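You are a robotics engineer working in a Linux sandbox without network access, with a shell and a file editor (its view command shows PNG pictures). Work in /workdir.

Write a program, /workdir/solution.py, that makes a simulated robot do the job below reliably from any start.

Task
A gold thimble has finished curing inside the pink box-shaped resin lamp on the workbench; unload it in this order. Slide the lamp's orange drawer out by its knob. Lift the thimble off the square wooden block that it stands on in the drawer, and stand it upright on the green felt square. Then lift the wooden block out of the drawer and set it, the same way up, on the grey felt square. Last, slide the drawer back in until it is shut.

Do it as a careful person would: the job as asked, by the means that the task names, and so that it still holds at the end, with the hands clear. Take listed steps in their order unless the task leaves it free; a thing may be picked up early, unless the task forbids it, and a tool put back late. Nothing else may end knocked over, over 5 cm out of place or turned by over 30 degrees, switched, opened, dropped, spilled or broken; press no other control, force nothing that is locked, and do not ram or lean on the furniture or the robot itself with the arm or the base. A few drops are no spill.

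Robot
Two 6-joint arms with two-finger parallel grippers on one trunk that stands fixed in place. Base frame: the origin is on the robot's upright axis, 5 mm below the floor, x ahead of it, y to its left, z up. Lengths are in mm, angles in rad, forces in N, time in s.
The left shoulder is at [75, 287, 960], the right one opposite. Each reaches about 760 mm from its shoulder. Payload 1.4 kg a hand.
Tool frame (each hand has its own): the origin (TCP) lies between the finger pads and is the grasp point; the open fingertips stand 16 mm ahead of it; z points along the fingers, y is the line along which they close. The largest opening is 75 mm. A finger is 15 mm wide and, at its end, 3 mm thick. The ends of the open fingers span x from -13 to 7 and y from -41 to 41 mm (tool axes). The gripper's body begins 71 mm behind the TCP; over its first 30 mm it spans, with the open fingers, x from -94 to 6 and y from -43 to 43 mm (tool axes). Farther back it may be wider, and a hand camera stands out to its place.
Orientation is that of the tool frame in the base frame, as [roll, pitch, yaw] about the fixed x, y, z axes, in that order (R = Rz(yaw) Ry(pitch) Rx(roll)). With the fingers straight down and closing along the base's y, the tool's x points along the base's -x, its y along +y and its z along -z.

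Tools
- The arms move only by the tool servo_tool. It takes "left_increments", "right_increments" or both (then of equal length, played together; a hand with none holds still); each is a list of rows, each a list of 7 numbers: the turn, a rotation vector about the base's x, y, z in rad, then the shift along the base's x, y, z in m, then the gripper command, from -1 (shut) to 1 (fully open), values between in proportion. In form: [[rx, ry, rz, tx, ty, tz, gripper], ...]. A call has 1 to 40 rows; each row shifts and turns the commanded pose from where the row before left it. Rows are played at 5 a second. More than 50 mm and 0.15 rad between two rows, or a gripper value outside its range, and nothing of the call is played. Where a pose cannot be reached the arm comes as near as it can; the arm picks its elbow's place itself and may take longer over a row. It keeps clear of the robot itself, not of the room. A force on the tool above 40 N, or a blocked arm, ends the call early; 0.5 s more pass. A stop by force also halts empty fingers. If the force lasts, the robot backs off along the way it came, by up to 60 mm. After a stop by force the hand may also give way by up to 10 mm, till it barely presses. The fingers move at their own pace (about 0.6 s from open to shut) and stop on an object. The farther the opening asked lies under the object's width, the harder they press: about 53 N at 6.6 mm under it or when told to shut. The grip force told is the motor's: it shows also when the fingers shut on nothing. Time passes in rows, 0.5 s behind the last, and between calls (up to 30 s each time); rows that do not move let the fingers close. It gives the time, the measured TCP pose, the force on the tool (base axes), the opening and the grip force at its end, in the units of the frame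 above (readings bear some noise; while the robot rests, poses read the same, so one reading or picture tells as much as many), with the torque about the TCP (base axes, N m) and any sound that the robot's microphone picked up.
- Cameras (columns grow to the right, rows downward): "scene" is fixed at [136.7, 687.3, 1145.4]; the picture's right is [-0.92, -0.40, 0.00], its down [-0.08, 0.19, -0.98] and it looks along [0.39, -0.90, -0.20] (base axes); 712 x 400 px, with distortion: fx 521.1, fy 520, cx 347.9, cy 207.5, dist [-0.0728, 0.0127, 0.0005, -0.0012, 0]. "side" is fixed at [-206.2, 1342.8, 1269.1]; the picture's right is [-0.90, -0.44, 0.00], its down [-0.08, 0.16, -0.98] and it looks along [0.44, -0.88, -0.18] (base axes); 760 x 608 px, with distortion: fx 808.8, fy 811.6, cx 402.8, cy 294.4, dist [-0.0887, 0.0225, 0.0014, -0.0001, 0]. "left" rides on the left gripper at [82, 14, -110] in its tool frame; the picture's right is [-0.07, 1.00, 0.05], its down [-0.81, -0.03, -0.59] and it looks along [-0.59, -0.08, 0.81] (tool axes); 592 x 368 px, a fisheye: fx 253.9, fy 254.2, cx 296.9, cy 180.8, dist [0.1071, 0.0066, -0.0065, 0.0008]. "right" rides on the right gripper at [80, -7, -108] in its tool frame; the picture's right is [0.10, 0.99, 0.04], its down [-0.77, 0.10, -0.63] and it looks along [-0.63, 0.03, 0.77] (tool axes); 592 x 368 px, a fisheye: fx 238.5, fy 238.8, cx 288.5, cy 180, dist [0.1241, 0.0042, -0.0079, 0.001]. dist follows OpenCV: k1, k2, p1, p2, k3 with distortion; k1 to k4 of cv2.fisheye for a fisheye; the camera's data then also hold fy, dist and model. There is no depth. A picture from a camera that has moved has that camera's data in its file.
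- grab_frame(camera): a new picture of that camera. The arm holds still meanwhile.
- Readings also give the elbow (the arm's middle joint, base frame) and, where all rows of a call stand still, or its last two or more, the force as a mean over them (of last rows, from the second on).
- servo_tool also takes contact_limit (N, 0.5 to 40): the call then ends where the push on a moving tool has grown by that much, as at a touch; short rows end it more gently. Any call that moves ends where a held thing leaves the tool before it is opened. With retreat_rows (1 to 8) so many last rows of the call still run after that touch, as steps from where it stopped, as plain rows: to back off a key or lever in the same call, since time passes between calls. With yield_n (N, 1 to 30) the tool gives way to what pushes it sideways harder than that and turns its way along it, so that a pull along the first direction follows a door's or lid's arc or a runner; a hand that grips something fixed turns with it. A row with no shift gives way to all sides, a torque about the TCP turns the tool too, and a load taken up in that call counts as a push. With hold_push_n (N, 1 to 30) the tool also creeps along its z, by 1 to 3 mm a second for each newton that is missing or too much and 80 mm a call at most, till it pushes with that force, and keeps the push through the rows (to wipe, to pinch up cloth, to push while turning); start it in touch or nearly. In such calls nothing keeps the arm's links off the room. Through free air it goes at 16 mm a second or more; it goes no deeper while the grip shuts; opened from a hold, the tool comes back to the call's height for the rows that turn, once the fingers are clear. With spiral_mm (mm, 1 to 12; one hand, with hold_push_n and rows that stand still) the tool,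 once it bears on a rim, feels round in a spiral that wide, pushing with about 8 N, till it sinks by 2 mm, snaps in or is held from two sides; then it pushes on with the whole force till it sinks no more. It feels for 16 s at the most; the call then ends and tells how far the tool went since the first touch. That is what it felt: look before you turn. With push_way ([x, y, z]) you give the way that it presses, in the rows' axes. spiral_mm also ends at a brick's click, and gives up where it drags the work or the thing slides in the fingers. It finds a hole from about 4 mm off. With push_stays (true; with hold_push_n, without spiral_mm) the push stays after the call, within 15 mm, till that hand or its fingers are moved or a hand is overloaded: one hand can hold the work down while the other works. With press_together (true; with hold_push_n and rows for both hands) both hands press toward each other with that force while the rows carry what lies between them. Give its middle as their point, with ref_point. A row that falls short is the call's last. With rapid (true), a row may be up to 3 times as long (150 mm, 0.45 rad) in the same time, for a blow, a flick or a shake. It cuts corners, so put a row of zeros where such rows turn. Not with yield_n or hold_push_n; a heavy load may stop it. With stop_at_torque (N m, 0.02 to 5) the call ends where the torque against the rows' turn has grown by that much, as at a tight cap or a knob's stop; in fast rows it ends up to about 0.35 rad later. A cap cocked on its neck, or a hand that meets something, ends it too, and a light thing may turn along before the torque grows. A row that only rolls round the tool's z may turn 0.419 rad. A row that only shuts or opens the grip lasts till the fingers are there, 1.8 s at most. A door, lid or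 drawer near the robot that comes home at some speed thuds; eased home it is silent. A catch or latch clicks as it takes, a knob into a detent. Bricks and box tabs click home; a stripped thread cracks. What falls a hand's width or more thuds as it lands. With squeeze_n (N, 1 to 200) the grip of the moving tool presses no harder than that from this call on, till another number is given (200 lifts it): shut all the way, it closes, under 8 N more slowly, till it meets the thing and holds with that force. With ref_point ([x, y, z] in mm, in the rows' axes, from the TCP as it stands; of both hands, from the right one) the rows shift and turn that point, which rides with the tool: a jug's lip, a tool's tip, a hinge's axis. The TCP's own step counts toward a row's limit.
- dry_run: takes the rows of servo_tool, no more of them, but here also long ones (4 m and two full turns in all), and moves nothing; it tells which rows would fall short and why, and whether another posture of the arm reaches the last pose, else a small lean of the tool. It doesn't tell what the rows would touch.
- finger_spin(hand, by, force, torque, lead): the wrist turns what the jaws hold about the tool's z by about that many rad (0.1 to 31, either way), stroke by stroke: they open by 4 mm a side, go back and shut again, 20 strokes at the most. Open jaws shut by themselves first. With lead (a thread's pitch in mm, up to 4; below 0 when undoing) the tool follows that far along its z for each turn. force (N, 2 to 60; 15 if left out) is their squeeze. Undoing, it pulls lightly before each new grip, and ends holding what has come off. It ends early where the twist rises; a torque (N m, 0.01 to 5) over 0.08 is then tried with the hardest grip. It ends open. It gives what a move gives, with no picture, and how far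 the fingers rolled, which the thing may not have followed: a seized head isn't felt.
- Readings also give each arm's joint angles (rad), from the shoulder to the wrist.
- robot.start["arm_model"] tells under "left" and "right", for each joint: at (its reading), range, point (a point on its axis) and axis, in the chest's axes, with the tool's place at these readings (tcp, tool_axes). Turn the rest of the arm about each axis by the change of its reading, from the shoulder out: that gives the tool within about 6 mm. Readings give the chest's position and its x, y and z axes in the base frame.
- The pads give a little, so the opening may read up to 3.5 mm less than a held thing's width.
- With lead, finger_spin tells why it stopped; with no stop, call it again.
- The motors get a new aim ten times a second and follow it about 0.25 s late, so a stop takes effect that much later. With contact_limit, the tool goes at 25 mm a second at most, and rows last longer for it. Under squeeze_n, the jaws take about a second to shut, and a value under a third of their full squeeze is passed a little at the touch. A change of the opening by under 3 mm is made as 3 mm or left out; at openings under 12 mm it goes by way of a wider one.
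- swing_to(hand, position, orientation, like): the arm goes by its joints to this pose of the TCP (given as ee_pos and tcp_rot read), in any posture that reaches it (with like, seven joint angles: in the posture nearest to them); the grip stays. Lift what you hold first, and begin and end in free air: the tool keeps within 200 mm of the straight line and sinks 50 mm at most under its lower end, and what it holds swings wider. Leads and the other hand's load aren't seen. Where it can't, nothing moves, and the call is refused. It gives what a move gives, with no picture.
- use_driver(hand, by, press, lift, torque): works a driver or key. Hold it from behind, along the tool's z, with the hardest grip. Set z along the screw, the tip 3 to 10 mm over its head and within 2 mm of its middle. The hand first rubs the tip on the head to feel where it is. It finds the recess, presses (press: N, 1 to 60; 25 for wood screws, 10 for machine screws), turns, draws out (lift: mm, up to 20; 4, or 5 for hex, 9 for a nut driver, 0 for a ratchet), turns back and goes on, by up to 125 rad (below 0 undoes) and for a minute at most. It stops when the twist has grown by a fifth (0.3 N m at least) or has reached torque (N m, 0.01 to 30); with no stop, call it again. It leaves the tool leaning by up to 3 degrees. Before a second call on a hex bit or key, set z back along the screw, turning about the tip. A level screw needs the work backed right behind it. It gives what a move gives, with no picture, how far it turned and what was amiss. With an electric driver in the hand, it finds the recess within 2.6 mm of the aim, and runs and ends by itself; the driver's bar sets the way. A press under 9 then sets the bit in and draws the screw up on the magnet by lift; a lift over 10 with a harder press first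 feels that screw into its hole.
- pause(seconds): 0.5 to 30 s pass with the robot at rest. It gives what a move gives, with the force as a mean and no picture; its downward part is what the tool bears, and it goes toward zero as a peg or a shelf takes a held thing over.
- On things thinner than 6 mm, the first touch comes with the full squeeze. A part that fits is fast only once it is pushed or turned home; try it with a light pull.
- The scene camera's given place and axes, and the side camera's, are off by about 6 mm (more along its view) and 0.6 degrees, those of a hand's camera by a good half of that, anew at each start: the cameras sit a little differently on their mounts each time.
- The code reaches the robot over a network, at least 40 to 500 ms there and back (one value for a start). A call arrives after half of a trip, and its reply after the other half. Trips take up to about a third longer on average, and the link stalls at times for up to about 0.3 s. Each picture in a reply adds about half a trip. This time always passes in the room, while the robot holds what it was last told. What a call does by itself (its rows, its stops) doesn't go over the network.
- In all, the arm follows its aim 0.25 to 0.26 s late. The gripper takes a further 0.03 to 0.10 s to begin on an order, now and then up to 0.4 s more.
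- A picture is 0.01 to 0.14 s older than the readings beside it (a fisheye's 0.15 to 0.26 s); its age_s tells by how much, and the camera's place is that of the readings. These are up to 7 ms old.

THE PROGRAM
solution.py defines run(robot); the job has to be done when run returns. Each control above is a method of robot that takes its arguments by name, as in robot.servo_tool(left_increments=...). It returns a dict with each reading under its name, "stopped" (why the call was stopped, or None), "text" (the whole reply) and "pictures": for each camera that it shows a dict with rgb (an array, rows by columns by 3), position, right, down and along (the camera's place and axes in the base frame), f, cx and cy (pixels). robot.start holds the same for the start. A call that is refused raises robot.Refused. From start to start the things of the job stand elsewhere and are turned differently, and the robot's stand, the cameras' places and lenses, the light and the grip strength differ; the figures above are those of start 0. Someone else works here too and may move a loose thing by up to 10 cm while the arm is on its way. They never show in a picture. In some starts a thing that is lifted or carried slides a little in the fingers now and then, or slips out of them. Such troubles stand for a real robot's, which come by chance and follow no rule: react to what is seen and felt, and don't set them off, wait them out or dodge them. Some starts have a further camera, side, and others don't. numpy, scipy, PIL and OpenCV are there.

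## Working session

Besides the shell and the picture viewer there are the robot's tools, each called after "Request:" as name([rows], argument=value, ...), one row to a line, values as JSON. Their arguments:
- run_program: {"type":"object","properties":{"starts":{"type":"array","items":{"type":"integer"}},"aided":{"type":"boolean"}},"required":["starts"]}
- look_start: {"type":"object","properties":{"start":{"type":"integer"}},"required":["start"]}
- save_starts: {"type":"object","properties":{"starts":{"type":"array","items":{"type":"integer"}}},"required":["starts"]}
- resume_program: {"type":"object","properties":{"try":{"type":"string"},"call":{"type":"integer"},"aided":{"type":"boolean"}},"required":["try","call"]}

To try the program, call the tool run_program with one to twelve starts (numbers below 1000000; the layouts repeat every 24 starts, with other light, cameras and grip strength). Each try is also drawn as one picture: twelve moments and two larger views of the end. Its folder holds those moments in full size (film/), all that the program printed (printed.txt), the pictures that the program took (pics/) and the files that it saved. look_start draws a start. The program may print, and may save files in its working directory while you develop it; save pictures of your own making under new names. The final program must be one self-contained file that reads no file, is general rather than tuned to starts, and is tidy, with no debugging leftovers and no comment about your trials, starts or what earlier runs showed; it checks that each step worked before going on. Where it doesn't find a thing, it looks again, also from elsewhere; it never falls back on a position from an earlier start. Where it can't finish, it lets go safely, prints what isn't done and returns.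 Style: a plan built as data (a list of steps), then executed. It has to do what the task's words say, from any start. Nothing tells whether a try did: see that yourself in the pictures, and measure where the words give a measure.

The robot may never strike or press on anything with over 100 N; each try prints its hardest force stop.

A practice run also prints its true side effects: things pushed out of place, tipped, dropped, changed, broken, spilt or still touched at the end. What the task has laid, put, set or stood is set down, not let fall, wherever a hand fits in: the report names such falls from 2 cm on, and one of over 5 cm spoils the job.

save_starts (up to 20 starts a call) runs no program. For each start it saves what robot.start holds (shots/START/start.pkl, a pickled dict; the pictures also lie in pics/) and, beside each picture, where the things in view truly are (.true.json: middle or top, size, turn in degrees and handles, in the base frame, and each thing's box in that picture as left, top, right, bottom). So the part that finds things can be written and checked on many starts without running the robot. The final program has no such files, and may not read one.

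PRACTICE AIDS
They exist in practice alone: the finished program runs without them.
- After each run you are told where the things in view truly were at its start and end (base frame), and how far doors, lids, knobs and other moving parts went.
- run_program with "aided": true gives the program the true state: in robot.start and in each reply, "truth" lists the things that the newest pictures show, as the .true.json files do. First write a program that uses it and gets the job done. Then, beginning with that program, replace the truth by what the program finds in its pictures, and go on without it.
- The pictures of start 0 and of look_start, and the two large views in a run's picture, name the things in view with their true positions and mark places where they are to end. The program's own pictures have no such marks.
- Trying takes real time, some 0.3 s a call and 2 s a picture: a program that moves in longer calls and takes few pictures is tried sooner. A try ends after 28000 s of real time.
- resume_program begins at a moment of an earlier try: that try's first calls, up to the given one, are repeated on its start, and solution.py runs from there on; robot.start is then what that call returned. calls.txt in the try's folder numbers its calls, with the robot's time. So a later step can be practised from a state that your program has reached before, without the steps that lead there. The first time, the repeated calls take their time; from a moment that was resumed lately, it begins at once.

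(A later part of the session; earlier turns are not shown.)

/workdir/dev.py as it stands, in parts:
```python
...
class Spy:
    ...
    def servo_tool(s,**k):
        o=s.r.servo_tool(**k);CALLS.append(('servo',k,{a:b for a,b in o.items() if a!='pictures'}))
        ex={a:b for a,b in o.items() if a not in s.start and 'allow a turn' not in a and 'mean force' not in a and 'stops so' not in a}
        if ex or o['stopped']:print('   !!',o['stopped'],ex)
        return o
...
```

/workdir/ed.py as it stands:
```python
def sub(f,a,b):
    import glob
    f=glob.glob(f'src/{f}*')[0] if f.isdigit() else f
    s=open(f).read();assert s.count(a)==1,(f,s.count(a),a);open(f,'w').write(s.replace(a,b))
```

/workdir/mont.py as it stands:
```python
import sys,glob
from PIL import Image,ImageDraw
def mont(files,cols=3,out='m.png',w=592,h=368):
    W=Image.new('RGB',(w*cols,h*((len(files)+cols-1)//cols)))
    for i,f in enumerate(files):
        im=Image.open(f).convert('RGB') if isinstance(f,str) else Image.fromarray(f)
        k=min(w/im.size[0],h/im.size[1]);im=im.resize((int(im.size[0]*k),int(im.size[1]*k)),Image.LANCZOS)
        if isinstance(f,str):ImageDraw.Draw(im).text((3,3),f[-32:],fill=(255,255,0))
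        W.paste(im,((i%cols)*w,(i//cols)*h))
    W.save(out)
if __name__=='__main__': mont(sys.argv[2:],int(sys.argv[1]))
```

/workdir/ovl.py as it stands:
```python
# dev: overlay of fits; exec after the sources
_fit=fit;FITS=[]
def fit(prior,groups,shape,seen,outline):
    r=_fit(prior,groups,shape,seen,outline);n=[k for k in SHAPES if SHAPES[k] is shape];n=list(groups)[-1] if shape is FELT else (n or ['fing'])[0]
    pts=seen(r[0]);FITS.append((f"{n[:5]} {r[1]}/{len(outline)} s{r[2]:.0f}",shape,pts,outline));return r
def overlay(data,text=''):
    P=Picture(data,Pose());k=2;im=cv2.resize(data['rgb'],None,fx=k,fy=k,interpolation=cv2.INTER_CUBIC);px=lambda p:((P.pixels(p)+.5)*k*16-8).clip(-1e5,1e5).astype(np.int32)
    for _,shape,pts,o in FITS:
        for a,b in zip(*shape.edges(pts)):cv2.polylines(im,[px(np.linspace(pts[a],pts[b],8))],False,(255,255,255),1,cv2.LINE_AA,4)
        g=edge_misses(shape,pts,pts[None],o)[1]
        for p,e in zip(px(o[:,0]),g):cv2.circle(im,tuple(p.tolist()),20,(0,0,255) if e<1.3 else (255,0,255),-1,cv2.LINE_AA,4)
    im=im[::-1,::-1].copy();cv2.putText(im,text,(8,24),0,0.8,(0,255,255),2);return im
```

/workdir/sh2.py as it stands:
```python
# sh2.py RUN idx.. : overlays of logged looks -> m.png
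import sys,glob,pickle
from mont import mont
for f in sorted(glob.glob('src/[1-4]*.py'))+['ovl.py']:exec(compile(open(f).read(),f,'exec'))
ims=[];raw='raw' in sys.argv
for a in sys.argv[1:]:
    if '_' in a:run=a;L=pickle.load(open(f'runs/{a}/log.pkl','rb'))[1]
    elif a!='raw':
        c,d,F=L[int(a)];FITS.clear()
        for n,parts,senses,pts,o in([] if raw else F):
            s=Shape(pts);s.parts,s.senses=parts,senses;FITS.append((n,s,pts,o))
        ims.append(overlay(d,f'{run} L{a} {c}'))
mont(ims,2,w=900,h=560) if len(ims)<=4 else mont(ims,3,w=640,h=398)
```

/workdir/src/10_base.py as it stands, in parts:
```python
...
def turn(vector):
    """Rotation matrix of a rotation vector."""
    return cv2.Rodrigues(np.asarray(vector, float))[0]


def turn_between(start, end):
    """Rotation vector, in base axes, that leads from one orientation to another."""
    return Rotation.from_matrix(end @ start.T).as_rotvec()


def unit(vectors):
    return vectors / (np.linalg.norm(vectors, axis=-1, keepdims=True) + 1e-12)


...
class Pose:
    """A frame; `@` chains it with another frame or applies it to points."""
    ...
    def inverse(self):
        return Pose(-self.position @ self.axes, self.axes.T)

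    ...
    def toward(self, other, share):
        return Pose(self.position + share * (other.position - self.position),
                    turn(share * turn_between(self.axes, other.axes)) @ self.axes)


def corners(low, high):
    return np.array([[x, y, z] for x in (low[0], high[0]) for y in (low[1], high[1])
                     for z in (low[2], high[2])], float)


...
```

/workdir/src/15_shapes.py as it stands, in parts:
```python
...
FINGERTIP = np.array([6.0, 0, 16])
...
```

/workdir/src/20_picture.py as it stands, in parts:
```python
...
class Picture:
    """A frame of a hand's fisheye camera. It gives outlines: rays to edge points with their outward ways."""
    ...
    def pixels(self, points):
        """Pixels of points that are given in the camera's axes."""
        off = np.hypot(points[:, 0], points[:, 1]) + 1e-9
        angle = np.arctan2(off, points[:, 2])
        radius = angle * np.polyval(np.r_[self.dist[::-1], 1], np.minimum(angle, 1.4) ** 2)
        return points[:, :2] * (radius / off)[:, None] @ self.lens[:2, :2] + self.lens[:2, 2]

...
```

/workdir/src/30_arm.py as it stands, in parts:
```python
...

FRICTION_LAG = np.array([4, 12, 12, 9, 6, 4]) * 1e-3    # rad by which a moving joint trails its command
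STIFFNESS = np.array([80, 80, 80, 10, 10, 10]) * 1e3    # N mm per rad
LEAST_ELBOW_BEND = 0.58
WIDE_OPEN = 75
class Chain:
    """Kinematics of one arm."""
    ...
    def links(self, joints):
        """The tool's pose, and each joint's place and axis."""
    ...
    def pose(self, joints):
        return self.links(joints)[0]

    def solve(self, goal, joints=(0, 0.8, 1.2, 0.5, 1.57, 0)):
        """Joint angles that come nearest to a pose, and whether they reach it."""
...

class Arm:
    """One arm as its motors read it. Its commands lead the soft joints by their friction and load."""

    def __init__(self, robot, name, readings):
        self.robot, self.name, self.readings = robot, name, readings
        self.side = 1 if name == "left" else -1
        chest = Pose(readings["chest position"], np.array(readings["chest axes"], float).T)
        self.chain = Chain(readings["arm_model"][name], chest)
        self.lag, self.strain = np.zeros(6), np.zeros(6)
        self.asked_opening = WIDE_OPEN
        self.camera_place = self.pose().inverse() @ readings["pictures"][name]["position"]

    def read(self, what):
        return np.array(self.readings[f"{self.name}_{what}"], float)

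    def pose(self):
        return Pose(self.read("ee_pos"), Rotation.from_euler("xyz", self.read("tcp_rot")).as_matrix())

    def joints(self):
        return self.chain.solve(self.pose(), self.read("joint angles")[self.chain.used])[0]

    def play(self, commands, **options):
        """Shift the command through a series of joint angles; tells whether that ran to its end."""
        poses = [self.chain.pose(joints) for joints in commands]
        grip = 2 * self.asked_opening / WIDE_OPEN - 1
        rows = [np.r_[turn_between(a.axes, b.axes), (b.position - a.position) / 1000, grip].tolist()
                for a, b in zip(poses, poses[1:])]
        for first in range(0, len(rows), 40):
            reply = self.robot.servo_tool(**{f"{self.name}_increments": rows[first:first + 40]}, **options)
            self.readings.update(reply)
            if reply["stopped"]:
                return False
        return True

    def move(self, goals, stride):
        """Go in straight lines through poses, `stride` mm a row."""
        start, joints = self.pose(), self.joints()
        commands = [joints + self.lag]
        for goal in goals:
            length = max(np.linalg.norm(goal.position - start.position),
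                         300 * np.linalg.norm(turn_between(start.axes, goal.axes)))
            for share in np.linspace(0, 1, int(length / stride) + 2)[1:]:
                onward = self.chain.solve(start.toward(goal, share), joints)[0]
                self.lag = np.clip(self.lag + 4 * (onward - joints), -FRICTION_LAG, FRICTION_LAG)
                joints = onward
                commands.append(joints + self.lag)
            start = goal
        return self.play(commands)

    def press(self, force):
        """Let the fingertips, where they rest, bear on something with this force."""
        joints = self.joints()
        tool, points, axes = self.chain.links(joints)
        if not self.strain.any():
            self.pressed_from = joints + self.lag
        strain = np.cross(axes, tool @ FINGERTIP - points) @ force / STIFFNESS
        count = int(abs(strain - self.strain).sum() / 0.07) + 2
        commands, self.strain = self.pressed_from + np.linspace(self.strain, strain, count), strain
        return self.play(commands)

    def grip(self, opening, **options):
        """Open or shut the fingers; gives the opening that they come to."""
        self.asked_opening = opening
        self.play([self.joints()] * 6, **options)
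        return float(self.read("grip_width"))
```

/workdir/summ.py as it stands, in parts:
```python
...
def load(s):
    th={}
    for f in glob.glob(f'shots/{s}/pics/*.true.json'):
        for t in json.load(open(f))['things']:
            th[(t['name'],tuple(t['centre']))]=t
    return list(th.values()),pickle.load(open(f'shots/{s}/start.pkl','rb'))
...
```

```bash
cd /workdir
cat > lag.py <<'E'
import sys,glob,pickle
for f in sorted(glob.glob('src/[13]0*.py')):exec(compile(open(f).read(),f,'exec'))
np.set_printoptions(linewidth=220,suppress=True,precision=0,formatter={'float':lambda x:'%4.0f'%x})
def series(run,name):
    C,L,S=pickle.load(open(f'runs/{run}/log.pkl','rb'));R=dict(S);A=Arm(None,name,R);cmd=A.pose();q=A.joints();out=[]
    for k,a,o in C:
        if k=='servo' and f'{name}_increments' in a:
            qs=[A.chain.solve(cmd,q)[0]]
            for r in a[f'{name}_increments']:
                cmd=Pose(cmd.position+np.array(r[3:6])*1000,turn(r[:3])@cmd.axes);qs.append(A.chain.solve(cmd,qs[-1])[0])
            R.update(o);q0=q;q=A.joints();tool,pts,ax=A.chain.links(q);tau=-(np.cross(ax,tool.position-pts)@A.read('ft_force')+ax@A.read('wrist_torque')*1000)
            out.append((o['time'],np.array(qs),q0,q,tau/STIFFNESS,A.chain))
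    return out
if __name__=='__main__':
  for t,qs,q0,q,tau,_ in series(*sys.argv[1:]):print('%3.0f'%t,len(qs)-1,'dq',(q-q0)*1e3,'lag',(qs[-1]-q)*1e3,'byforce',tau*1e3,'diff',(qs[-1]-q-tau)*1e3)
E
python lag.py 008_start18 right; python lag.py 008_start1 left; python lag.py 010_start2 right | head -28
```

```text
  5 9 dq [-559 -168  101 -402 -232 -1108] lag [  -5    5    2   -6   -7   -6] byforce [   1    4    5    8   -4   -8] diff [  -5    2   -3  -14   -3    1]
 21 17 dq [ 372  665 -192 -960  238 1271] lag [   4   15  -18   -4    5    7] byforce [   5   -6  -32 -182    9   31] diff [  -1   21   14  178   -3  -24]
 23 3 dq [ -33  177 -164  -27  -27   -9] lag [  -7   19  -16   -5   -5   -8] byforce [  -2  -14  -31 -159   26   10] diff [  -5   33   15  155  -32  -18]
 25 6 dq [ -28  111 -111    4  -14  -23] lag [  -6   20  -18    3   -4   -4] byforce [  -7    2  -23 -145   42   10] diff [   2   18    5  147  -46  -14]
 27 5 dq [  -2    4   -9    1    3   -1] lag [  -4   16   -9    1   -7   -4] byforce [   4    6  -10  -76    6    8] diff [  -8   10    1   78  -14  -12]
 28 3 dq [  13  -45  106  -98   19   10] lag [   4  -21   16   41   -3    2] byforce [  12   -8   23  135  -57   -5] diff [  -8  -13   -7  -95   54    7]
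 31 7 dq [  37 -134  244 -113   33   19] lag [   5  -20   12   47   -5    4] byforce [   4   -8   24  117  -38   -6] diff [   0  -13  -12  -70   32   10]
 33 6 dq [  37 -100  175  -75   32   20] lag [   6  -23   14   49   -6    5] byforce [  -0   -4   26  116  -13  -15] diff [   6  -19  -12  -68    6   20]
 35 4 dq [  26  -62  104  -41   22   14] lag [   6  -22   12   50   -7    7] byforce [   3  -10   24  111  -17   -9] diff [   3  -12  -13  -60   10   16]
 37 5 dq [  -0   -1   10   31   -1    5] lag [   6  -21    2   20   -5    2] byforce [   6   -9   10   54  -30   -0] diff [  -0  -12   -8  -34   25    2]
 39 4 dq [  28 -116   36   92    8    8] lag [   5  -14    0   21    8    9] byforce [   2    3   18   88   -8   -2] diff [   3  -17  -18  -66   16   11]
 42 13 dq [-453 -490 -232 1207 -318 -1254] lag [ -10   -2  -13    9   -7  -14] byforce [  -6   -6   -6   -7   21  -15] diff [  -4    4   -7   16  -29    1]
 54 16 dq [ 394  814 -735 -378  232  410] lag [   2    6   -2    3    4    3] byforce [   9    2   -1  -17  -19   11] diff [  -8    4   -2   20   23   -8]
 56 3 dq [  -5  143 -113  -38  -10   11] lag [  -4   19  -20   -1   -3    1] byforce [  -3  -25  -47 -352    7    5] diff [  -1   43   27  350  -11   -4]
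 59 7 dq [  -2   66   36  -78   13   -0] lag [  -2   22  -18    7    9   -0] byforce [  -0    8   -2  -51    2    3] diff [  -1   14  -16   58    7   -4]
 62 5 dq [   0   10  -13   -5    4    2] lag [  -2   12   -4   12    5   -2] byforce [  -2    9    8   40    4   -6] diff [   0    3  -13  -28    2    3]
 64 5 dq [   9   -6 -105  141    9    2] lag [   4  -27    8    3    2    3] byforce [  -7   -1    8   89   15    0] diff [  11  -25    0  -86  -13    3]
 67 10 dq [-117 -787 1204 -465  -12    3] lag [  -4  -17    6   -7   -5   -4] byforce [  -3    8   34  184    8  -11] diff [  -1  -25  -28 -191  -12    7]
 70 8 dq [   9   70   99 -143   31   -2] lag [   3    3    8  -12    1   -7] byforce [   0   11    4   -5    2   -4] diff [   2   -8    4   -7   -1   -3]
 73 5 dq [   7   55   43 -115  -13   -5] lag [   3    6    9   -7   -9   -5] byforce [   2   16   16   52   -7   -0] diff [   0  -10   -7  -59   -2   -5]
 75 5 dq [  -0    0    1   -3   -0   -0] lag [   3    6    8   -4   -9   -5] byforce [   3    8    5    9  -13    1] diff [  -0   -3    3  -13    5   -6]
 77 6 dq [   6  -94  -62  153    0    4] lag [   6  -13  -12    7   10    6] byforce [   2  -13  -11  -25   -8    8] diff [   4   -0   -1   33   18   -2]
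 80 9 dq [-310 -296 -294  900 -251 -420] lag [  -4   -4  -27   24   -5  -11] byforce [  -4   -2    1   25   13  -12] diff [   0   -2  -28   -1  -19    1]
  3 10 dq [ 677 -135   53 -386 -247  122] lag [  -0    4   -7   -5   -8   -3] byforce [   4  -12  -35 -187  -24   -5] diff [  -4   16   28  183   16    2]
 10 12 dq [ 262  506 -279 -619  220  414] lag [   1    8   -2   -9    3    4] byforce [   4   10   12   44   -4    6] diff [  -4   -3  -14  -54    7   -3]
 12 5 dq [  10  353 -446   86   18   20] lag [   2    9   -8    5    5    6] byforce [  -3  -24  -48 -323    7    4] diff [   5   33   39  328   -2    2]
 13 4 dq [  -2   72  -73    1   -7   -4] lag [  -0    8   -4   -8   -7   -1] byforce [   1  -27  -50 -348   -6   -2] diff [  -2   35   46  340   -1    0]
 14 1 dq [  -1    6   -5   -3   -4   -0] lag [   1   18   11   27   -2   -1] byforce [   0   28   32  175   -5   -2] diff [   1  -11  -21 -147    2    1]
 17 7 dq [   1   10   -0   16   -1   -5] lag [   0  132   94  275    2    2] byforce [  -9  141   96  314   19   -5] diff [   9   -9   -1  -39  -17    8]
 44 8 dq [  -1   -8    1  -30   -2    2] lag [   1    0    1    9    1    1] byforce [   5    1   -0   -4  -13    1] diff [  -4   -1    1   13   14    0]
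 45 4 dq [   7  -34  -87  133   13    7] lag [   5  -20    3    1    5    7] byforce [   0  -28  -36 -229    8    6] diff [   5    8   40  230   -3    1]
 48 12 dq [-283 -905  866  463 -236 -428] lag [   2   -9   11    5   -2   -1] byforce [  -1   12   29  152   10    3] diff [   3  -21  -18 -147  -12   -4]
 86 15 dq [ 551  884 -837 -135  742 1063] lag [   5   16  -15   10    7   14] byforce [  18  -18  -34 -256  -35   40] diff [ -13   35   19  266   42  -27]
 87 3 dq [ -46  100  -34 -104  -37  -26] lag [  -4    8    5  -10  -10   -5] byforce [   5   14   14   67  -21   -4] diff [  -9   -6   -8  -77   11   -1]
 90 7 dq [ -17   23  124 -125  -16  -29] lag [  -1   19   -7    2   -1    2] byforce [  -2    5    1  -16   -5    0] diff [   1   14   -7   18    3    1]
 92 5 dq [   2    9   -8   -2   -3   -3] lag [  -3   10    1    4    2    4] byforce [   8   -5  -17 -133  -20   24] diff [ -11   16   18  137   22  -20]
  5 10 dq [-305 -142   49 -394 -231 -853] lag [  -4   -4    1   -5   -8   -5] byforce [   1    2    2   -3   -4   -7] diff [  -4   -5   -1   -2   -3    2]
 20 16 dq [ 112  395  317 -1171   45 1130] lag [   4    8    1   -0    6    1] byforce [  10   14   13   42  -16    3] diff [  -7   -6  -12  -43   22   -1]
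 22 3 dq [  12  211 -209   -8   29  -10] lag [   2   12  -18   -0    3   -5] byforce [ -11    2  -25 -123   55    7] diff [  12   10    7  123  -52  -12]
 24 6 dq [   8  119 -126   13    8   11] lag [   2   14  -12    7    1   -2] byforce [   2   -0   -4  -23    7    0] diff [   0   14   -8   30   -5   -2]
 26 5 dq [   0    2    1    2    3   -0] lag [   2   12  -13    5   -2   -2] byforce [   3    0   -7  -33    4    5] diff [  -1   11   -6   38   -6   -7]
 27 2 dq [  -0    3  -10   14   -1   -3] lag [  -0   21  -26    2   -3   -0] byforce [   0    9  -21 -110   36    9] diff [  -1   13   -5  112  -39  -10]
 28 2 dq [  -3    7  -26   36   -9   -2] lag [  -0   28  -23  -24    4   -0] byforce [   1   17  -21 -118   40   12] diff [  -1   11   -3   94  -36  -12]
 29 2 dq [  -4    8  -20   25  -11   -3] lag [   1   34  -27  -39   13    2] byforce [  -5   14  -27 -155   58    7] diff [   6   20    0  116  -45   -6]
 30 2 dq [  -1   13  -21    6   -2   -1] lag [  -0   34  -30  -34   12    1] byforce [ -14   16  -23 -136   74    0] diff [  13   19   -7  102  -61    1]
 31 2 dq [  -2   15  -28   18   -6   -0] lag [  -1   33  -27  -42   16   -0] byforce [ -11   16  -37 -211   80   15] diff [  10   17   10  170  -64  -15]
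 32 2 dq [  -1   16  -33   23   -6    0] lag [  -3   31  -19  -53   20   -2] byforce [ -12    6  -45 -246   84   20] diff [   9   25   26  193  -63  -22]
 37 2 dq [  -1   18  -26   -4    1   -0] lag [  -4   27  -18  -37   18   -3] byforce [  -7    9  -16 -104   43    4] diff [   4   18   -3   67  -25   -6]
 38 2 dq [  -1   21  -29    0   -3   -1] lag [  -5   21  -15  -25   18   -3] byforce [ -17   -1  -23 -129   64    1] diff [  12   21    9  104  -46   -4]
 39 2 dq [  -1   14  -23    5    0   -1] lag [  -6   21  -18  -18   17   -4] byforce [  -7    1  -35 -193   50   17] diff [   1   20   17  175  -33  -21]
 40 2 dq [  -1   15  -29   13   -0   -0] lag [  -8   21  -17  -19   15   -5] byforce [  -8    9  -16 -101   46    3] diff [   0   12   -1   82  -30   -8]
 41 2 dq [  -1   17  -30   13   -2   -2] lag [  -9   19  -15  -20   16   -5] byforce [ -17   -2  -27 -150   66    2] diff [   8   21   12  130  -50   -7]
 44 5 dq [   2   -4    6  -11   -3   -2] lag [ -11   23  -21   -8   19   -3] byforce [  -6   -3   -7  -29    9    4] diff [  -5   26  -14   21   10   -7]
 45 2 dq [   4  -71  168 -102   32    4] lag [   2  -14    6    5    1    3] byforce [   2    8   28  132  -30   -8] diff [  -0  -23  -21 -127   30   11]
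 46 2 dq [  -0    1    1   -2   -2   -1] lag [  -0   -2  -19   18    1    3] byforce [  -2   -6   -7  -28    7    2] diff [   2    4  -12   45   -6    1]
 48 2 dq [  -1    2  -27   13    2    0] lag [  -1   11  -17   16   -2    1] byforce [ -11   -2  -25 -125   49    5] diff [  10   13    8  141  -52   -4]
 49 2 dq [  -1   10  -25   10   -1   -0] lag [  -2   14  -17   17   -3   -0] byforce [  -5   -1  -17  -86   30    6] diff [   2   15    0  103  -33   -6]
 50 2 dq [  -1   14  -28   16    1    1] lag [  -4   14  -15   13   -6   -3] byforce [  -7   -6  -25 -121   38    8] diff [   3   21   10  135  -44  -10]
 51 2 dq [  -1   13  -24   11   -1   -0] lag [  -5   16  -17   14   -7   -3] byforce [ -10   -2  -17  -89   41   -0] diff [   5   18   -0  103  -48   -3]
 52 2 dq [  -4   18  -31   14   -1   -0] lag [  -4   13  -13   13   -8   -4] byforce [  -3   -0  -16  -86   25    2] diff [  -0   13    3   99  -33   -7]
 53 2 dq [ -30 -122  120   14  -29  -18] lag [  -5  -14    6   12  -10   -8] byforce [   2   -2   21  121  -38  -12] diff [  -8  -12  -15 -109   27    4]
 56 15 dq [-105 -709   74 1130  -35 -1091] lag [  -5   -1   -2    8   -2   -6] byforce [   4   -1    4   42  -10    3] diff [  -9   -0   -6  -34    9   -9]
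 64 14 dq [ 223  730 -634 -417  264  473] lag [   5   20  -25    2    9    6] byforce [  -5  -24  -47 -316   14    1] diff [   9   43   21  318   -5    5]
 65 4 dq [ -15  366 -514  138  -12  -14] lag [  -3   21  -27   13   -5   -7] byforce [  -6  -19  -28 -245   13   -9] diff [   3   40    2  257  -18    2]Exception ignored on flushing sys.stdout:
BrokenPipeError: [Errno 32] Broken pipe
```

```bash
cd /workdir && cat > lag2.py <<'E'
from lag import *
np.set_printoptions(formatter={'float':lambda x:'%5.1f'%x})
for run,name in [('008_start18','right'),('008_start1','right'),('008_start1','left')]:
  print(run,name)
  for t,qs,q0,q,tau,ch in series(run,name):
    tool,pts,ax=ch.links(q);r=unit((tool.position-pts[0])*(1,1,0));B=np.array([r,np.cross(Z,r),Z])
    print('%3.0f %2d'%(t,len(qs)-1),'r%.0f'%((tool.position-pts[0])@r),'dcmd',((qs[-1]-qs[0])*1e3)[1:4].round().astype(int),'last',((qs[-1]-qs[-2])*1e3)[1:4],'lag',((qs[-1]-q)*1e3)[1:4],'lastxyz',B@(ch.pose(qs[-1]).position-ch.pose(qs[-2]).position),'lagxyz',B@(ch.pose(qs[-1]).position-tool.position))
E
python lag2.py | sed 's/  */ /g'
```

```text
008_start18 right
 5 9 r326 dcmd [-163 103 -408] last [ 22.2 -11.8 -40.7] lag [ 5.4 1.9 -6.1] lastxyz [ 16.3 -19.1 1.1] lagxyz [ 1.7 -0.8 -1.7]
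 21 17 r598 dcmd [ 675 -212 -958] last [ 56.0 -45.5 -33.3] lag [ 15.0 -17.5 -3.8] lastxyz [ 17.1 6.9 -5.7] lagxyz [ 4.6 1.3 -0.4]
 23 3 r634 dcmd [ 181 -163 -27] last [ 62.4 -60.9 -4.6] lag [ 18.6 -16.5 -4.6] lastxyz [ 11.8 -6.7 -11.3] lagxyz [ 3.4 -4.1 -3.7]
 25 6 r652 dcmd [ 113 -113 11] last [ 19.5 -20.8 6.7] lag [ 19.9 -18.2 2.8] lastxyz [ 2.3 -2.7 -4.8] lagxyz [ 2.2 -3.3 -5.4]
 27 5 r654 dcmd [0 0 0] last [ 0.0 0.0 0.0] lag [ 16.0 -8.8 1.4] lastxyz [ 0.0 0.0 0.0] lagxyz [ 0.5 -1.4 -6.6]
 28 3 r648 dcmd [-82 131 -58] last [-18.7 34.3 -15.6] lag [-21.0 15.9 40.6] lastxyz [ -4.3 2.6 -0.1] lagxyz [ -8.8 3.9 -1.0]
 31 7 r615 dcmd [-133 240 -106] last [-17.8 31.4 -13.5] lag [-20.2 11.5 47.3] lastxyz [ -4.8 3.0 -0.1] lagxyz [ -9.2 4.2 -1.5]
 33 6 r587 dcmd [-103 178 -73] last [-16.5 27.9 -11.2] lag [-22.8 13.6 48.5] lastxyz [ -4.8 3.2 -0.1] lagxyz [-10.0 4.9 -1.6]
 35 4 r568 dcmd [-61 102 -39] last [-15.0 24.7 -9.3] lag [-22.1 11.6 50.4] lastxyz [ -4.5 3.2 -0.1] lagxyz [ -9.8 5.1 -1.8]
 37 5 r561 dcmd [0 0 0] last [ 0.0 0.0 0.0] lag [-21.2 1.9 19.6] lastxyz [ 0.0 0.0 0.0] lagxyz [ -2.4 4.5 7.2]
 39 4 r542 dcmd [-108 34 93] last [-26.6 6.8 20.1] lag [-13.9 0.1 21.3] lastxyz [ -4.0 3.0 7.4] lagxyz [ -2.7 1.6 3.4]
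 42 13 r326 dcmd [-478 -245 1195] last [-12.7 -25.3 90.6] lag [ -2.3 -12.8 9.0] lastxyz [-15.2 -22.5 4.7] lagxyz [ 0.0 -2.6 4.3]
 54 16 r589 dcmd [ 823 -725 -384] last [ 77.1 -107.0 18.8] lag [ 6.4 -2.2 3.1] lastxyz [ 16.2 6.7 -4.7] lagxyz [ -0.1 0.4 -3.2]
 56 3 r617 dcmd [ 155 -130 -42] last [ 55.9 -53.2 -2.8] lag [ 18.6 -20.1 -1.1] lastxyz [ 9.2 -0.6 -12.3] lagxyz [ 3.4 -2.1 -3.1]
 59 7 r624 dcmd [ 69 39 -71] last [ 11.2 -1.8 -8.6] lag [ 21.7 -17.5 6.7] lastxyz [ 1.6 -0.2 -5.0] lagxyz [ 1.0 -2.5 -7.3]
 62 5 r628 dcmd [0 0 0] last [ 0.0 0.0 0.0] lag [ 12.1 -4.4 12.0] lastxyz [ 0.0 0.0 0.0] lagxyz [ -2.2 -2.1 -7.3]
 64 5 r618 dcmd [-45 -92 132] last [-21.2 13.6 7.6] lag [-26.5 8.1 2.9] lastxyz [ -3.5 2.0 6.5] lagxyz [ -1.5 2.1 12.4]
 67 10 r454 dcmd [-777 1203 -475] last [-61.9 75.4 -16.5] lag [-16.6 6.4 -7.2] lastxyz [-16.2 -6.9 0.5] lagxyz [ -0.2 -1.3 5.7]
 70 8 r452 dcmd [ 90 101 -147] last [ 9.7 11.1 -18.4] lag [ 3.2 8.0 -11.9] lastxyz [ -0.2 -0.1 -5.8] lagxyz [ -0.2 0.6 -2.7]
 73 5 r458 dcmd [ 58 44 -110] last [ 12.4 7.8 -21.8] lag [ 6.0 8.9 -6.9] lastxyz [ 0.8 0.9 -5.2] lagxyz [ -2.1 2.4 -4.8]
 75 5 r458 dcmd [0 0 0] last [ 0.0 0.0 0.0] lag [ 5.7 7.9 -3.7] lastxyz [ 0.0 0.0 0.0] lagxyz [ -2.4 2.5 -4.8]
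 77 6 r452 dcmd [-113 -82 164] last [-13.5 -11.2 24.7] lag [-13.0 -12.0 7.4] lastxyz [ -1.3 0.5 6.6] lagxyz [ 2.4 1.4 9.1]
 80 9 r320 dcmd [-287 -309 917] last [ -6.7 -45.2 114.9] lag [ -3.7 -26.9 24.1] lastxyz [-17.3 -18.1 8.2] lagxyz [ -1.1 -0.6 8.0]
008_start1 right
 6 9 r324 dcmd [-257 191 -415] last [-15.3 15.6 -42.6] lag [ -9.3 10.4 -12.6] lastxyz [ 8.1 -13.0 3.7] lagxyz [ 0.3 0.5 0.5]
 21 16 r570 dcmd [ 583 -79 -994] last [ 50.8 -30.2 -47.6] lag [ 7.6 -8.8 -9.2] lastxyz [ 16.5 7.7 -5.7] lagxyz [ 3.7 1.3 1.1]
 22 3 r601 dcmd [ 169 -110 -63] last [ 57.7 -41.7 -17.2] lag [ 16.4 -17.1 -6.2] lastxyz [ 10.7 -3.4 -12.8] lagxyz [ 4.2 -2.8 -1.1]
 24 6 r621 dcmd [ 117 -100 -17] last [ 20.1 -18.3 -1.6] lag [ 19.6 -19.7 -6.1] lastxyz [ 3.4 -2.3 -4.2] lagxyz [ 4.6 -1.3 -2.6]
 27 5 r623 dcmd [0 0 0] last [ 0.0 0.0 0.0] lag [ 18.4 -16.4 0.3] lastxyz [ 0.0 0.0 0.0] lagxyz [ 2.8 -0.6 -4.3]
 28 3 r614 dcmd [-80 124 -45] last [-18.3 32.4 -14.4] lag [-12.8 6.6 32.6] lastxyz [ -4.8 2.2 -0.0] lagxyz [ -6.0 2.0 -0.9]
 30 6 r582 dcmd [-117 203 -88] last [-18.7 31.8 -13.4] lag [-16.2 12.0 29.8] lastxyz [ -5.3 2.6 -0.1] lagxyz [ -7.0 2.5 -1.1]
 32 6 r551 dcmd [-108 180 -73] last [-17.6 28.6 -11.2] lag [-18.5 16.4 26.8] lastxyz [ -5.3 2.8 -0.1] lagxyz [ -7.8 2.7 -1.5]
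 34 4 r531 dcmd [-63 101 -38] last [-15.7 24.5 -9.0] lag [-15.4 11.0 27.4] lastxyz [ -4.8 2.6 -0.0] lagxyz [ -6.6 2.3 -1.4]
 37 5 r531 dcmd [0 0 0] last [ 0.0 0.0 0.0] lag [-16.7 11.5 28.1] lastxyz [ 0.0 0.0 0.0] lagxyz [ -6.8 2.9 -1.1]
 38 4 r507 dcmd [-120 36 101] last [-29.6 7.2 22.2] lag [-13.0 7.7 8.9] lastxyz [ -4.4 2.5 7.5] lagxyz [ -3.0 2.2 1.8]
 42 13 r323 dcmd [-378 -412 1263] last [ -6.0 -29.5 80.1] lag [ -3.9 -9.5 3.1] lastxyz [-11.7 -21.8 4.8] lagxyz [ 0.5 -2.0 3.9]
 53 15 r552 dcmd [ 774 -668 -286] last [ 74.5 -100.8 15.6] lag [ 18.1 -17.6 4.9] lastxyz [ 16.6 7.7 -4.5] lagxyz [ 2.5 1.4 -3.8]
 54 3 r587 dcmd [ 166 -138 -48] last [ 59.9 -56.3 -4.2] lag [ 14.8 -10.7 -11.4] lastxyz [ 10.7 0.2 -12.7] lagxyz [ 4.2 1.2 -3.1]
 57 7 r592 dcmd [ 41 92 -97] last [ 7.1 7.2 -12.7] lag [ 26.3 -18.7 9.9] lastxyz [ 0.9 0.1 -5.3] lagxyz [ 0.5 0.6 -9.3]
 60 5 r593 dcmd [0 0 0] last [ 0.0 0.0 0.0] lag [ 20.6 -15.4 10.3] lastxyz [ 0.0 0.0 0.0] lagxyz [ 0.0 0.4 -7.3]
 63 5 r582 dcmd [-50 -86 129] last [-18.4 6.9 11.5] lag [ -8.5 -7.8 4.3] lastxyz [ -3.5 2.0 6.6] lagxyz [ 0.6 1.8 7.1]
 68 15 r404 dcmd [-805 1187 -425] last [-37.9 42.0 -6.2] lag [ -4.2 -3.0 1.3] lastxyz [ -9.5 -14.0 0.1] lagxyz [ 0.6 -0.2 2.5]
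 71 8 r402 dcmd [ 94 89 -120] last [ 10.1 9.8 -15.0] lag [ 7.0 3.1 -3.9] lastxyz [ -0.4 -0.7 -5.5] lagxyz [ -0.5 -0.9 -3.3]
 74 5 r401 dcmd [ 41 63 -102] last [ 9.1 11.9 -20.5] lag [ 11.2 2.9 0.4] lastxyz [ -0.3 -0.1 -5.1] lagxyz [ -2.0 -0.2 -5.2]
 77 5 r402 dcmd [0 0 0] last [ 0.0 0.0 0.0] lag [ 11.5 3.1 2.0] lastxyz [ 0.0 0.0 0.0] lagxyz [ -2.4 0.0 -5.6]
 78 6 r394 dcmd [-114 -91 174] last [-13.5 -12.7 26.1] lag [ -9.9 -12.5 6.5] lastxyz [ -1.4 0.2 6.6] lagxyz [ 2.6 0.6 7.4]
 81 8 r316 dcmd [-166 -394 752] last [ 7.5 -53.3 98.1] lag [ 3.9 -11.4 6.1] lastxyz [-11.2 -0.4 7.9] lagxyz [ 1.1 -1.8 2.1]
008_start1 left
 3 10 r328 dcmd [-131 46 -390] last [ 21.1 -16.7 -62.3] lag [ 4.0 -7.1 -4.6] lastxyz [ 19.9 -21.2 3.4] lagxyz [ 2.7 -1.0 1.5]
 10 12 r544 dcmd [ 509 -274 -623] last [ 54.5 -47.0 -35.9] lag [ 7.6 -2.3 -9.4] lastxyz [ 18.5 -5.6 -3.8] lagxyz [ 2.6 0.1 -1.6]
 12 5 r619 dcmd [ 355 -452 101] last [ 81.7 -117.1 32.4] lag [ 9.3 -8.3 5.3] lastxyz [ 15.1 -0.8 -5.9] lagxyz [ 0.5 -0.7 -3.0]
 13 4 r631 dcmd [ 71 -69 -13] last [ 18.4 -18.6 1.2] lag [ 8.0 -4.0 -8.0] lastxyz [ 2.9 0.4 -3.8] lagxyz [ 2.2 -0.9 -2.0]
 14 1 r632 dcmd [15 10 33] last [ 15.5 10.3 32.9] lag [ 17.8 11.3 27.5] lastxyz [ -8.2 0.0 -18.5] lagxyz [ -7.4 -1.1 -19.5]
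 17 7 r629 dcmd [124 83 263] last [ 17.7 11.8 37.7] lag [132.1 94.4 275.3] lastxyz [-14.6 0.0 -14.6] lagxyz [-92.7 -0.2 -134.7]
 44 8 r635 dcmd [-139 -93 -296] last [-17.4 -11.7 -37.0] lag [ 0.5 0.5 9.0] lastxyz [ 9.3 -0.0 20.8] lagxyz [ -1.8 -0.8 -1.9]
 45 4 r622 dcmd [-55 -84 125] last [ -5.4 -25.5 30.9] lag [-20.4 3.5 1.1] lastxyz [ -2.6 -1.0 8.7] lagxyz [ -1.6 -2.6 10.7]
 48 12 r321 dcmd [-894 874 467] last [-55.9 22.9 78.0] lag [ -9.2 11.4 5.1] lastxyz [-25.9 11.8 4.8] lagxyz [ -4.0 -1.2 -1.1]
 86 15 r555 dcmd [ 910 -863 -130] last [120.1 -185.8 82.3] lag [ 16.5 -15.0 10.1] lastxyz [ 16.8 -8.0 -5.8] lagxyz [ 0.7 -2.4 -4.3]
 87 3 r582 dcmd [ 92 -14 -125] last [ 35.0 -14.2 -30.7] lag [ 8.3 5.4 -10.4] lastxyz [ 8.2 6.2 -12.3] lagxyz [ 1.0 0.8 -6.0]
 90 7 r583 dcmd [ 34 112 -112] last [ 6.4 9.5 -14.6] lag [ 18.5 -6.6 1.9] lastxyz [ 0.5 1.1 -5.6] lagxyz [ -0.3 0.5 -8.4]
 92 5 r584 dcmd [0 0 0] last [ 0.0 0.0 0.0] lag [ 10.2 0.8 3.7] lastxyz [ 0.0 0.0 0.0] lagxyz [ -1.7 2.2 -6.3]
```

```bash
cd /workdir && grep -rhi "short\|reach\|stopp" runs/00[3-6]*/printed.txt runs/00[3-6]*/calls.txt | sed 's/[0-9.-]\+/N/g' | cut -c1-260 | sort | uniq -c | sort -rn | head -8; cat > lag3.py <<'E'
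from lag import *
from scipy.optimize import least_squares
np.set_printoptions(formatter={'float':lambda x:'%5.1f'%x})
D=[]
for run in ['008_start18','008_start1','008_start19','008_start2']:
 for name in('left','right'):
  for t,qs,q0,q,tau,ch in series(run,name):
    if abs(qs[-1]-qs[0]).max()>1e-3 and abs(qs[-1]-q)[3]<0.022 and abs(qs[0]-q0).max()<.06 and len(qs)>2:
        tool,pts,ax=ch.links(q);r=unit((tool.position-pts[0])*(1,1,0));B=np.array([r,np.cross(Z,r),Z]);D.append((qs,qs[-1]-q,B@np.cross(ax,tool.position-pts).T,(tool.position-pts[0])@r))
def res(p,mode):
    o=[]
    for qs,lag,J,r in D:
        band=p[:6]*1e-3*(1+np.r_[0,1,1,0,0,0]*p[7]*(r-550)/550*(mode>0));l=np.zeros(6)
        for d in np.diff(qs,axis=0):l=np.clip(l+p[6]*d,-band,band)
        o.append(J@(l-lag+np.r_[0,p[8:11],0,0]*1e-3*(mode>1)))
    return np.array(o)
p0=np.r_[FRICTION_LAG*1e3,.8,1,0,0,0];slow=np.array([np.linalg.norm(d[2]@(d[0][-1]-d[0][-2]))<7 for d in D]);print(len(D),slow.sum(),np.sqrt((res(p0,0)**2).mean(0)),np.sqrt((res(p0,0)[slow]**2).mean(0)))
for m in(0,1,2):
    s=least_squares(lambda p:(res(p,m)*(1+slow[:,None])).ravel(),p0);r=res(s.x,m);print(s.x,np.sqrt((r**2).mean(0)),np.sqrt((r[slow]**2).mean(0)))
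E
python lag3.py
```

```text
      1 left hand out of reach, approached as far as the arm can: row N (row N: joint N at its end (N is at the shoulder); short by N mm and N rad)
      1 dict_keys(['stopped', 'text', 'time', 'left_ee_pos', 'left_tcp_rot', 'left_ft_force', 'left_wrist_torque', 'left_grip_width', 'left_finger_force', 'left_joint angles', 'left_elbow', 'left hand out of reach, approached as far as the arm can', 'right_ee_pos', 'r
      1 dict_keys(['stopped', 'text', 'taken', 'truth', 'pictures', 'tag', 'last'])
      1    ! stopped in row N (right hand): the force on the tool passed its limit at N N (the readings are from after the stop); the commanded pose is now the measured one {}
      1    ! stopped in row N (right hand): the force on the tool passed its limit at N N (the readings are from after the stop); the commanded pose is now the measured one {'stops so far': 'N, the hardest at N N', 'stopped in row N (right hand)': 'the force on the to
      1    ! stopped in row N (right hand): the force on the tool changed by as much as was asked; the commanded pose now lies on the row's line, as far along as the tool got {'stops so far': 'N, the hardest at N N', 'stopped in row N (right hand)': "the force on the 
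      1    ! stopped in row N (right hand): the force on the tool changed by as much as was asked; the commanded pose now lies on the row's line, as far along as the tool got {'stopped in row N (right hand)': "the force on the tool changed by as much as was asked; the
      1    ! stopped in row N (left hand): the force on the tool changed by as much as was asked; the commanded pose now lies on the row's line, as far along as the tool got {'stops so far': 'N, the hardest at N N', 'stopped in row N (left hand)': "the force on the to
65 16 [  1.5   1.1   2.9] [  1.5   1.1   3.4]
[  3.6  11.8   6.5   6.8   5.9   5.2   0.6   1.0   0.0   0.0   0.0] [  1.3   1.1   2.2] [  1.3   1.0   2.1]
[  3.8  11.7   7.3   6.1   6.1   2.2   0.7   0.7   0.0   0.0   0.0] [  1.3   1.1   2.0] [  1.4   1.0   2.1]
[  3.9  13.3   6.7   5.3   6.3   1.4   0.7   0.9  -2.0  -0.3  -2.9] [  1.2   1.1   1.7] [  1.2   1.0   1.7]
```

```bash
cd /workdir && python - <<'E'
from ed import sub
s=open('src/30_arm.py').read()
a=s.index('class Arm:')
s=s[:a]+'''class Arm:
    """One arm as its motors read it. Its command leads the soft joints by their friction and load."""

    def __init__(self, robot, name, readings):
        self.robot, self.name, self.readings = robot, name, readings
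        self.side = 1 if name == "left" else -1
        chest = Pose(readings["chest position"], np.array(readings["chest axes"], float).T)
        self.chain = Chain(readings["arm_model"][name], chest)
        self.command, self.asked_opening, self.resting_joints = self.pose(), WIDE_OPEN, None
        self.camera_place = self.pose().inverse() @ readings["pictures"][name]["position"]

    def read(self, what):
        return np.array(self.readings[f"{self.name}_{what}"], float)

    def pose(self):
        return Pose(self.read("ee_pos"), Rotation.from_euler("xyz", self.read("tcp_rot")).as_matrix())

    def joints(self):
        return self.chain.solve(self.pose(), self.read("joint angles")[self.chain.used])[0]

    def play(self, commands, stride=40, **options):
        """Lead the command through these poses; tells whether that ran to its end."""
        poses = path([self.command] + list(commands), stride)
        grip = 2 * self.asked_opening / WIDE_OPEN - 1
        rows = [np.r_[turn_between(a.axes, b.axes), (b.position - a.position) / 1000, grip].tolist()
                for a, b in zip(poses, poses[1:])]
        for first in range(0, len(rows), 40):
            batch = rows[first:first + 40]
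            reply = self.robot.servo_tool(**{f"{self.name}_increments": batch}, **options)
            self.readings.update(reply)
            cut_short = reply["stopped"] or "out of reach" in reply["text"]
            self.command = self.pose() if cut_short else poses[first + len(batch)]
            if reply["stopped"]:
                return False
        return True

    def move(self, goals, stride):
        """Go through free air in straight lines through poses, `stride` mm a row."""
        joints, commands = self.joints(), []
        lag = self.chain.solve(self.command, joints)[0] - joints
        for pose in path([self.pose()] + goals, stride)[1:]:
            onward = self.chain.solve(pose, joints)[0]
            most = FRICTION_LAG + LAG_BY_REACH * np.linalg.norm((pose.position - self.chain.points[0])[:2])
            lag, joints = np.clip(lag + 2.5 * (onward - joints), -most, most), onward
            commands.append(self.chain.pose(joints + lag))
        self.resting_joints = None
        return self.play(commands)

    def press(self, force):
        """Let the fingertips, where they rest, bear on something with this force."""
        if self.resting_joints is None:
            self.resting_joints = self.joints()
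        tool, points, axes = self.chain.links(self.resting_joints)
        strained = self.resting_joints + np.cross(axes, tool @ FINGERTIP - points) @ force / STIFFNESS
        present = self.chain.solve(self.command, self.resting_joints)[0]
        count = int(abs(strained - present).sum() / 0.07) + 2
        return self.play(map(self.chain.pose, np.linspace(present, strained, count)[1:]))

    def grip(self, opening, **options):
        """Open or shut the fingers; gives the opening that they come to."""
        self.asked_opening = opening
        self.play([self.command] * 5, **options)
        return float(self.read("grip_width"))


'''
s=s.replace('''FRICTION_LAG = np.array([4, 12, 12, 9, 6, 4]) * 1e-3    # rad by which a moving joint trails its command
STIFFNESS = np.array([80, 80, 80, 10, 10, 10]) * 1e3    # N mm per rad
''','''FRICTION_LAG = np.array([4, 3, 2, 6, 6, 3]) * 1e-3      # rad by which a moving joint trails its command
LAG_BY_REACH = np.array([0, 16, 10, 0, 0, 0]) * 1e-6    # more of that for each mm that the arm reaches out
STIFFNESS = np.array([80, 80, 80, 10, 10, 10]) * 1e3    # N mm per rad
''')
open('src/30_arm.py','w').write(s)
sub('10','''def corners(''','''def path(poses, stride):
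    """Poses on the straight lines through these, at most `stride` mm (or stride / 300 rad) apart."""
    steps = poses[:1]
    for start, end in zip(poses, poses[1:]):
        length = max(np.linalg.norm(end.position - start.position),
                     300 * np.linalg.norm(turn_between(start.axes, end.axes)))
        steps += [start.toward(end, share) for share in np.linspace(0, 1, int(length / stride) + 2)[1:]]
    return steps


def corners(''')
E
cat > zoom.py <<'E'
# zoom.py NAME RUN idx.. : crops round a thing's fit, with chroma maps
import sys,glob,pickle
from mont import mont
for f in sorted(glob.glob('src/[12]*.py')):exec(compile(open(f).read(),f,'exec'))
ims=[];name=sys.argv[1]
for a in sys.argv[2:]:
    if '_' in a:run=a;L=pickle.load(open(f'runs/{a}/log.pkl','rb'))[1];continue
    c,d,F=L[int(a)];P=Picture(d,Pose());f=[f for f in F if f[0].startswith(name)] or [f for f in F if f[0][:5] in('block','green')];x,y=P.pixels(f[-1][3]).mean(0).astype(int);r=45
    cr=lambda im:cv2.resize(cv2.getRectSubPix(im,(2*r,2*r),(float(x),float(y)))[::-1,::-1],(220,220),interpolation=cv2.INTER_CUBIC)
    cm=lambda v,a,b:cv2.applyColorMap(((v-a)/(b-a)*255).clip(0,255).astype(np.uint8),cv2.COLORMAP_TURBO)[...,::-1].copy()
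    ims.append(np.vstack([cr(d['rgb']),cr(cm(P.yellow,0,2.5)),cr(cm(P.red,-.3,.7))]));print(run,a,'wood',np.median(P.red[P.wood]).round(2),np.median(P.yellow[P.wood]).round(2),P.bright.round())
mont(ims,8,w=220,h=660)
E
python zoom.py thimb 008_start19 12 008_start18 13 16 18 19 008_start1 13 16 18
```

```text
008_start19 12 wood 0.14 0.3 158.0
008_start18 13 wood 0.14 0.37 122.0
008_start18 16 wood 0.14 0.39 122.0
008_start18 18 wood 0.14 0.39 136.0
008_start18 19 wood 0.15 0.4 132.0
008_start1 13 wood 0.15 0.29 156.0
008_start1 16 wood 0.15 0.29 170.0
008_start1 18 wood 0.15 0.29 162.0
```

View /workdir/m.png

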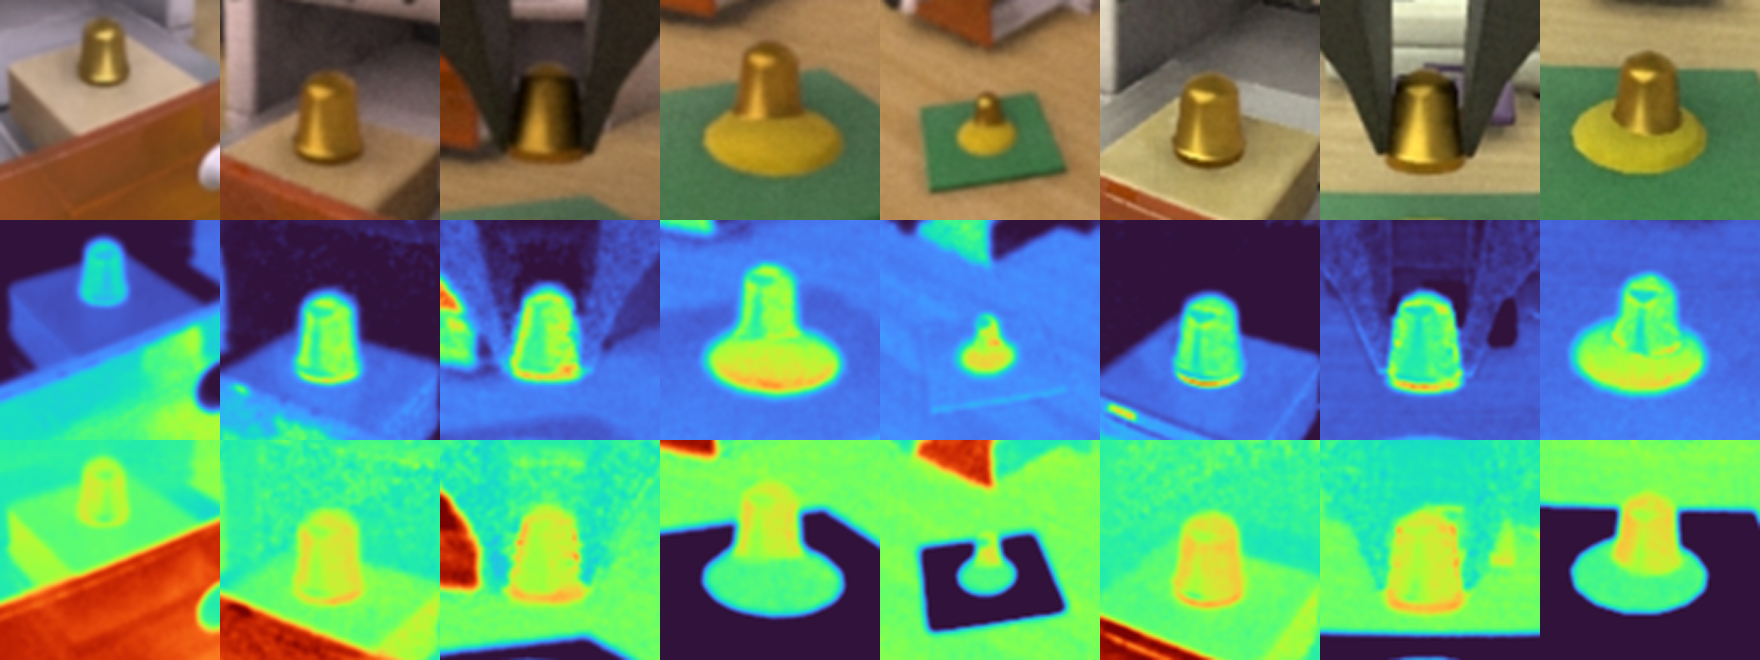

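```bash
cd /workdir && python sh2.py 008_start18 16 18 008_start2 0 1
```

```text
(no output)
```

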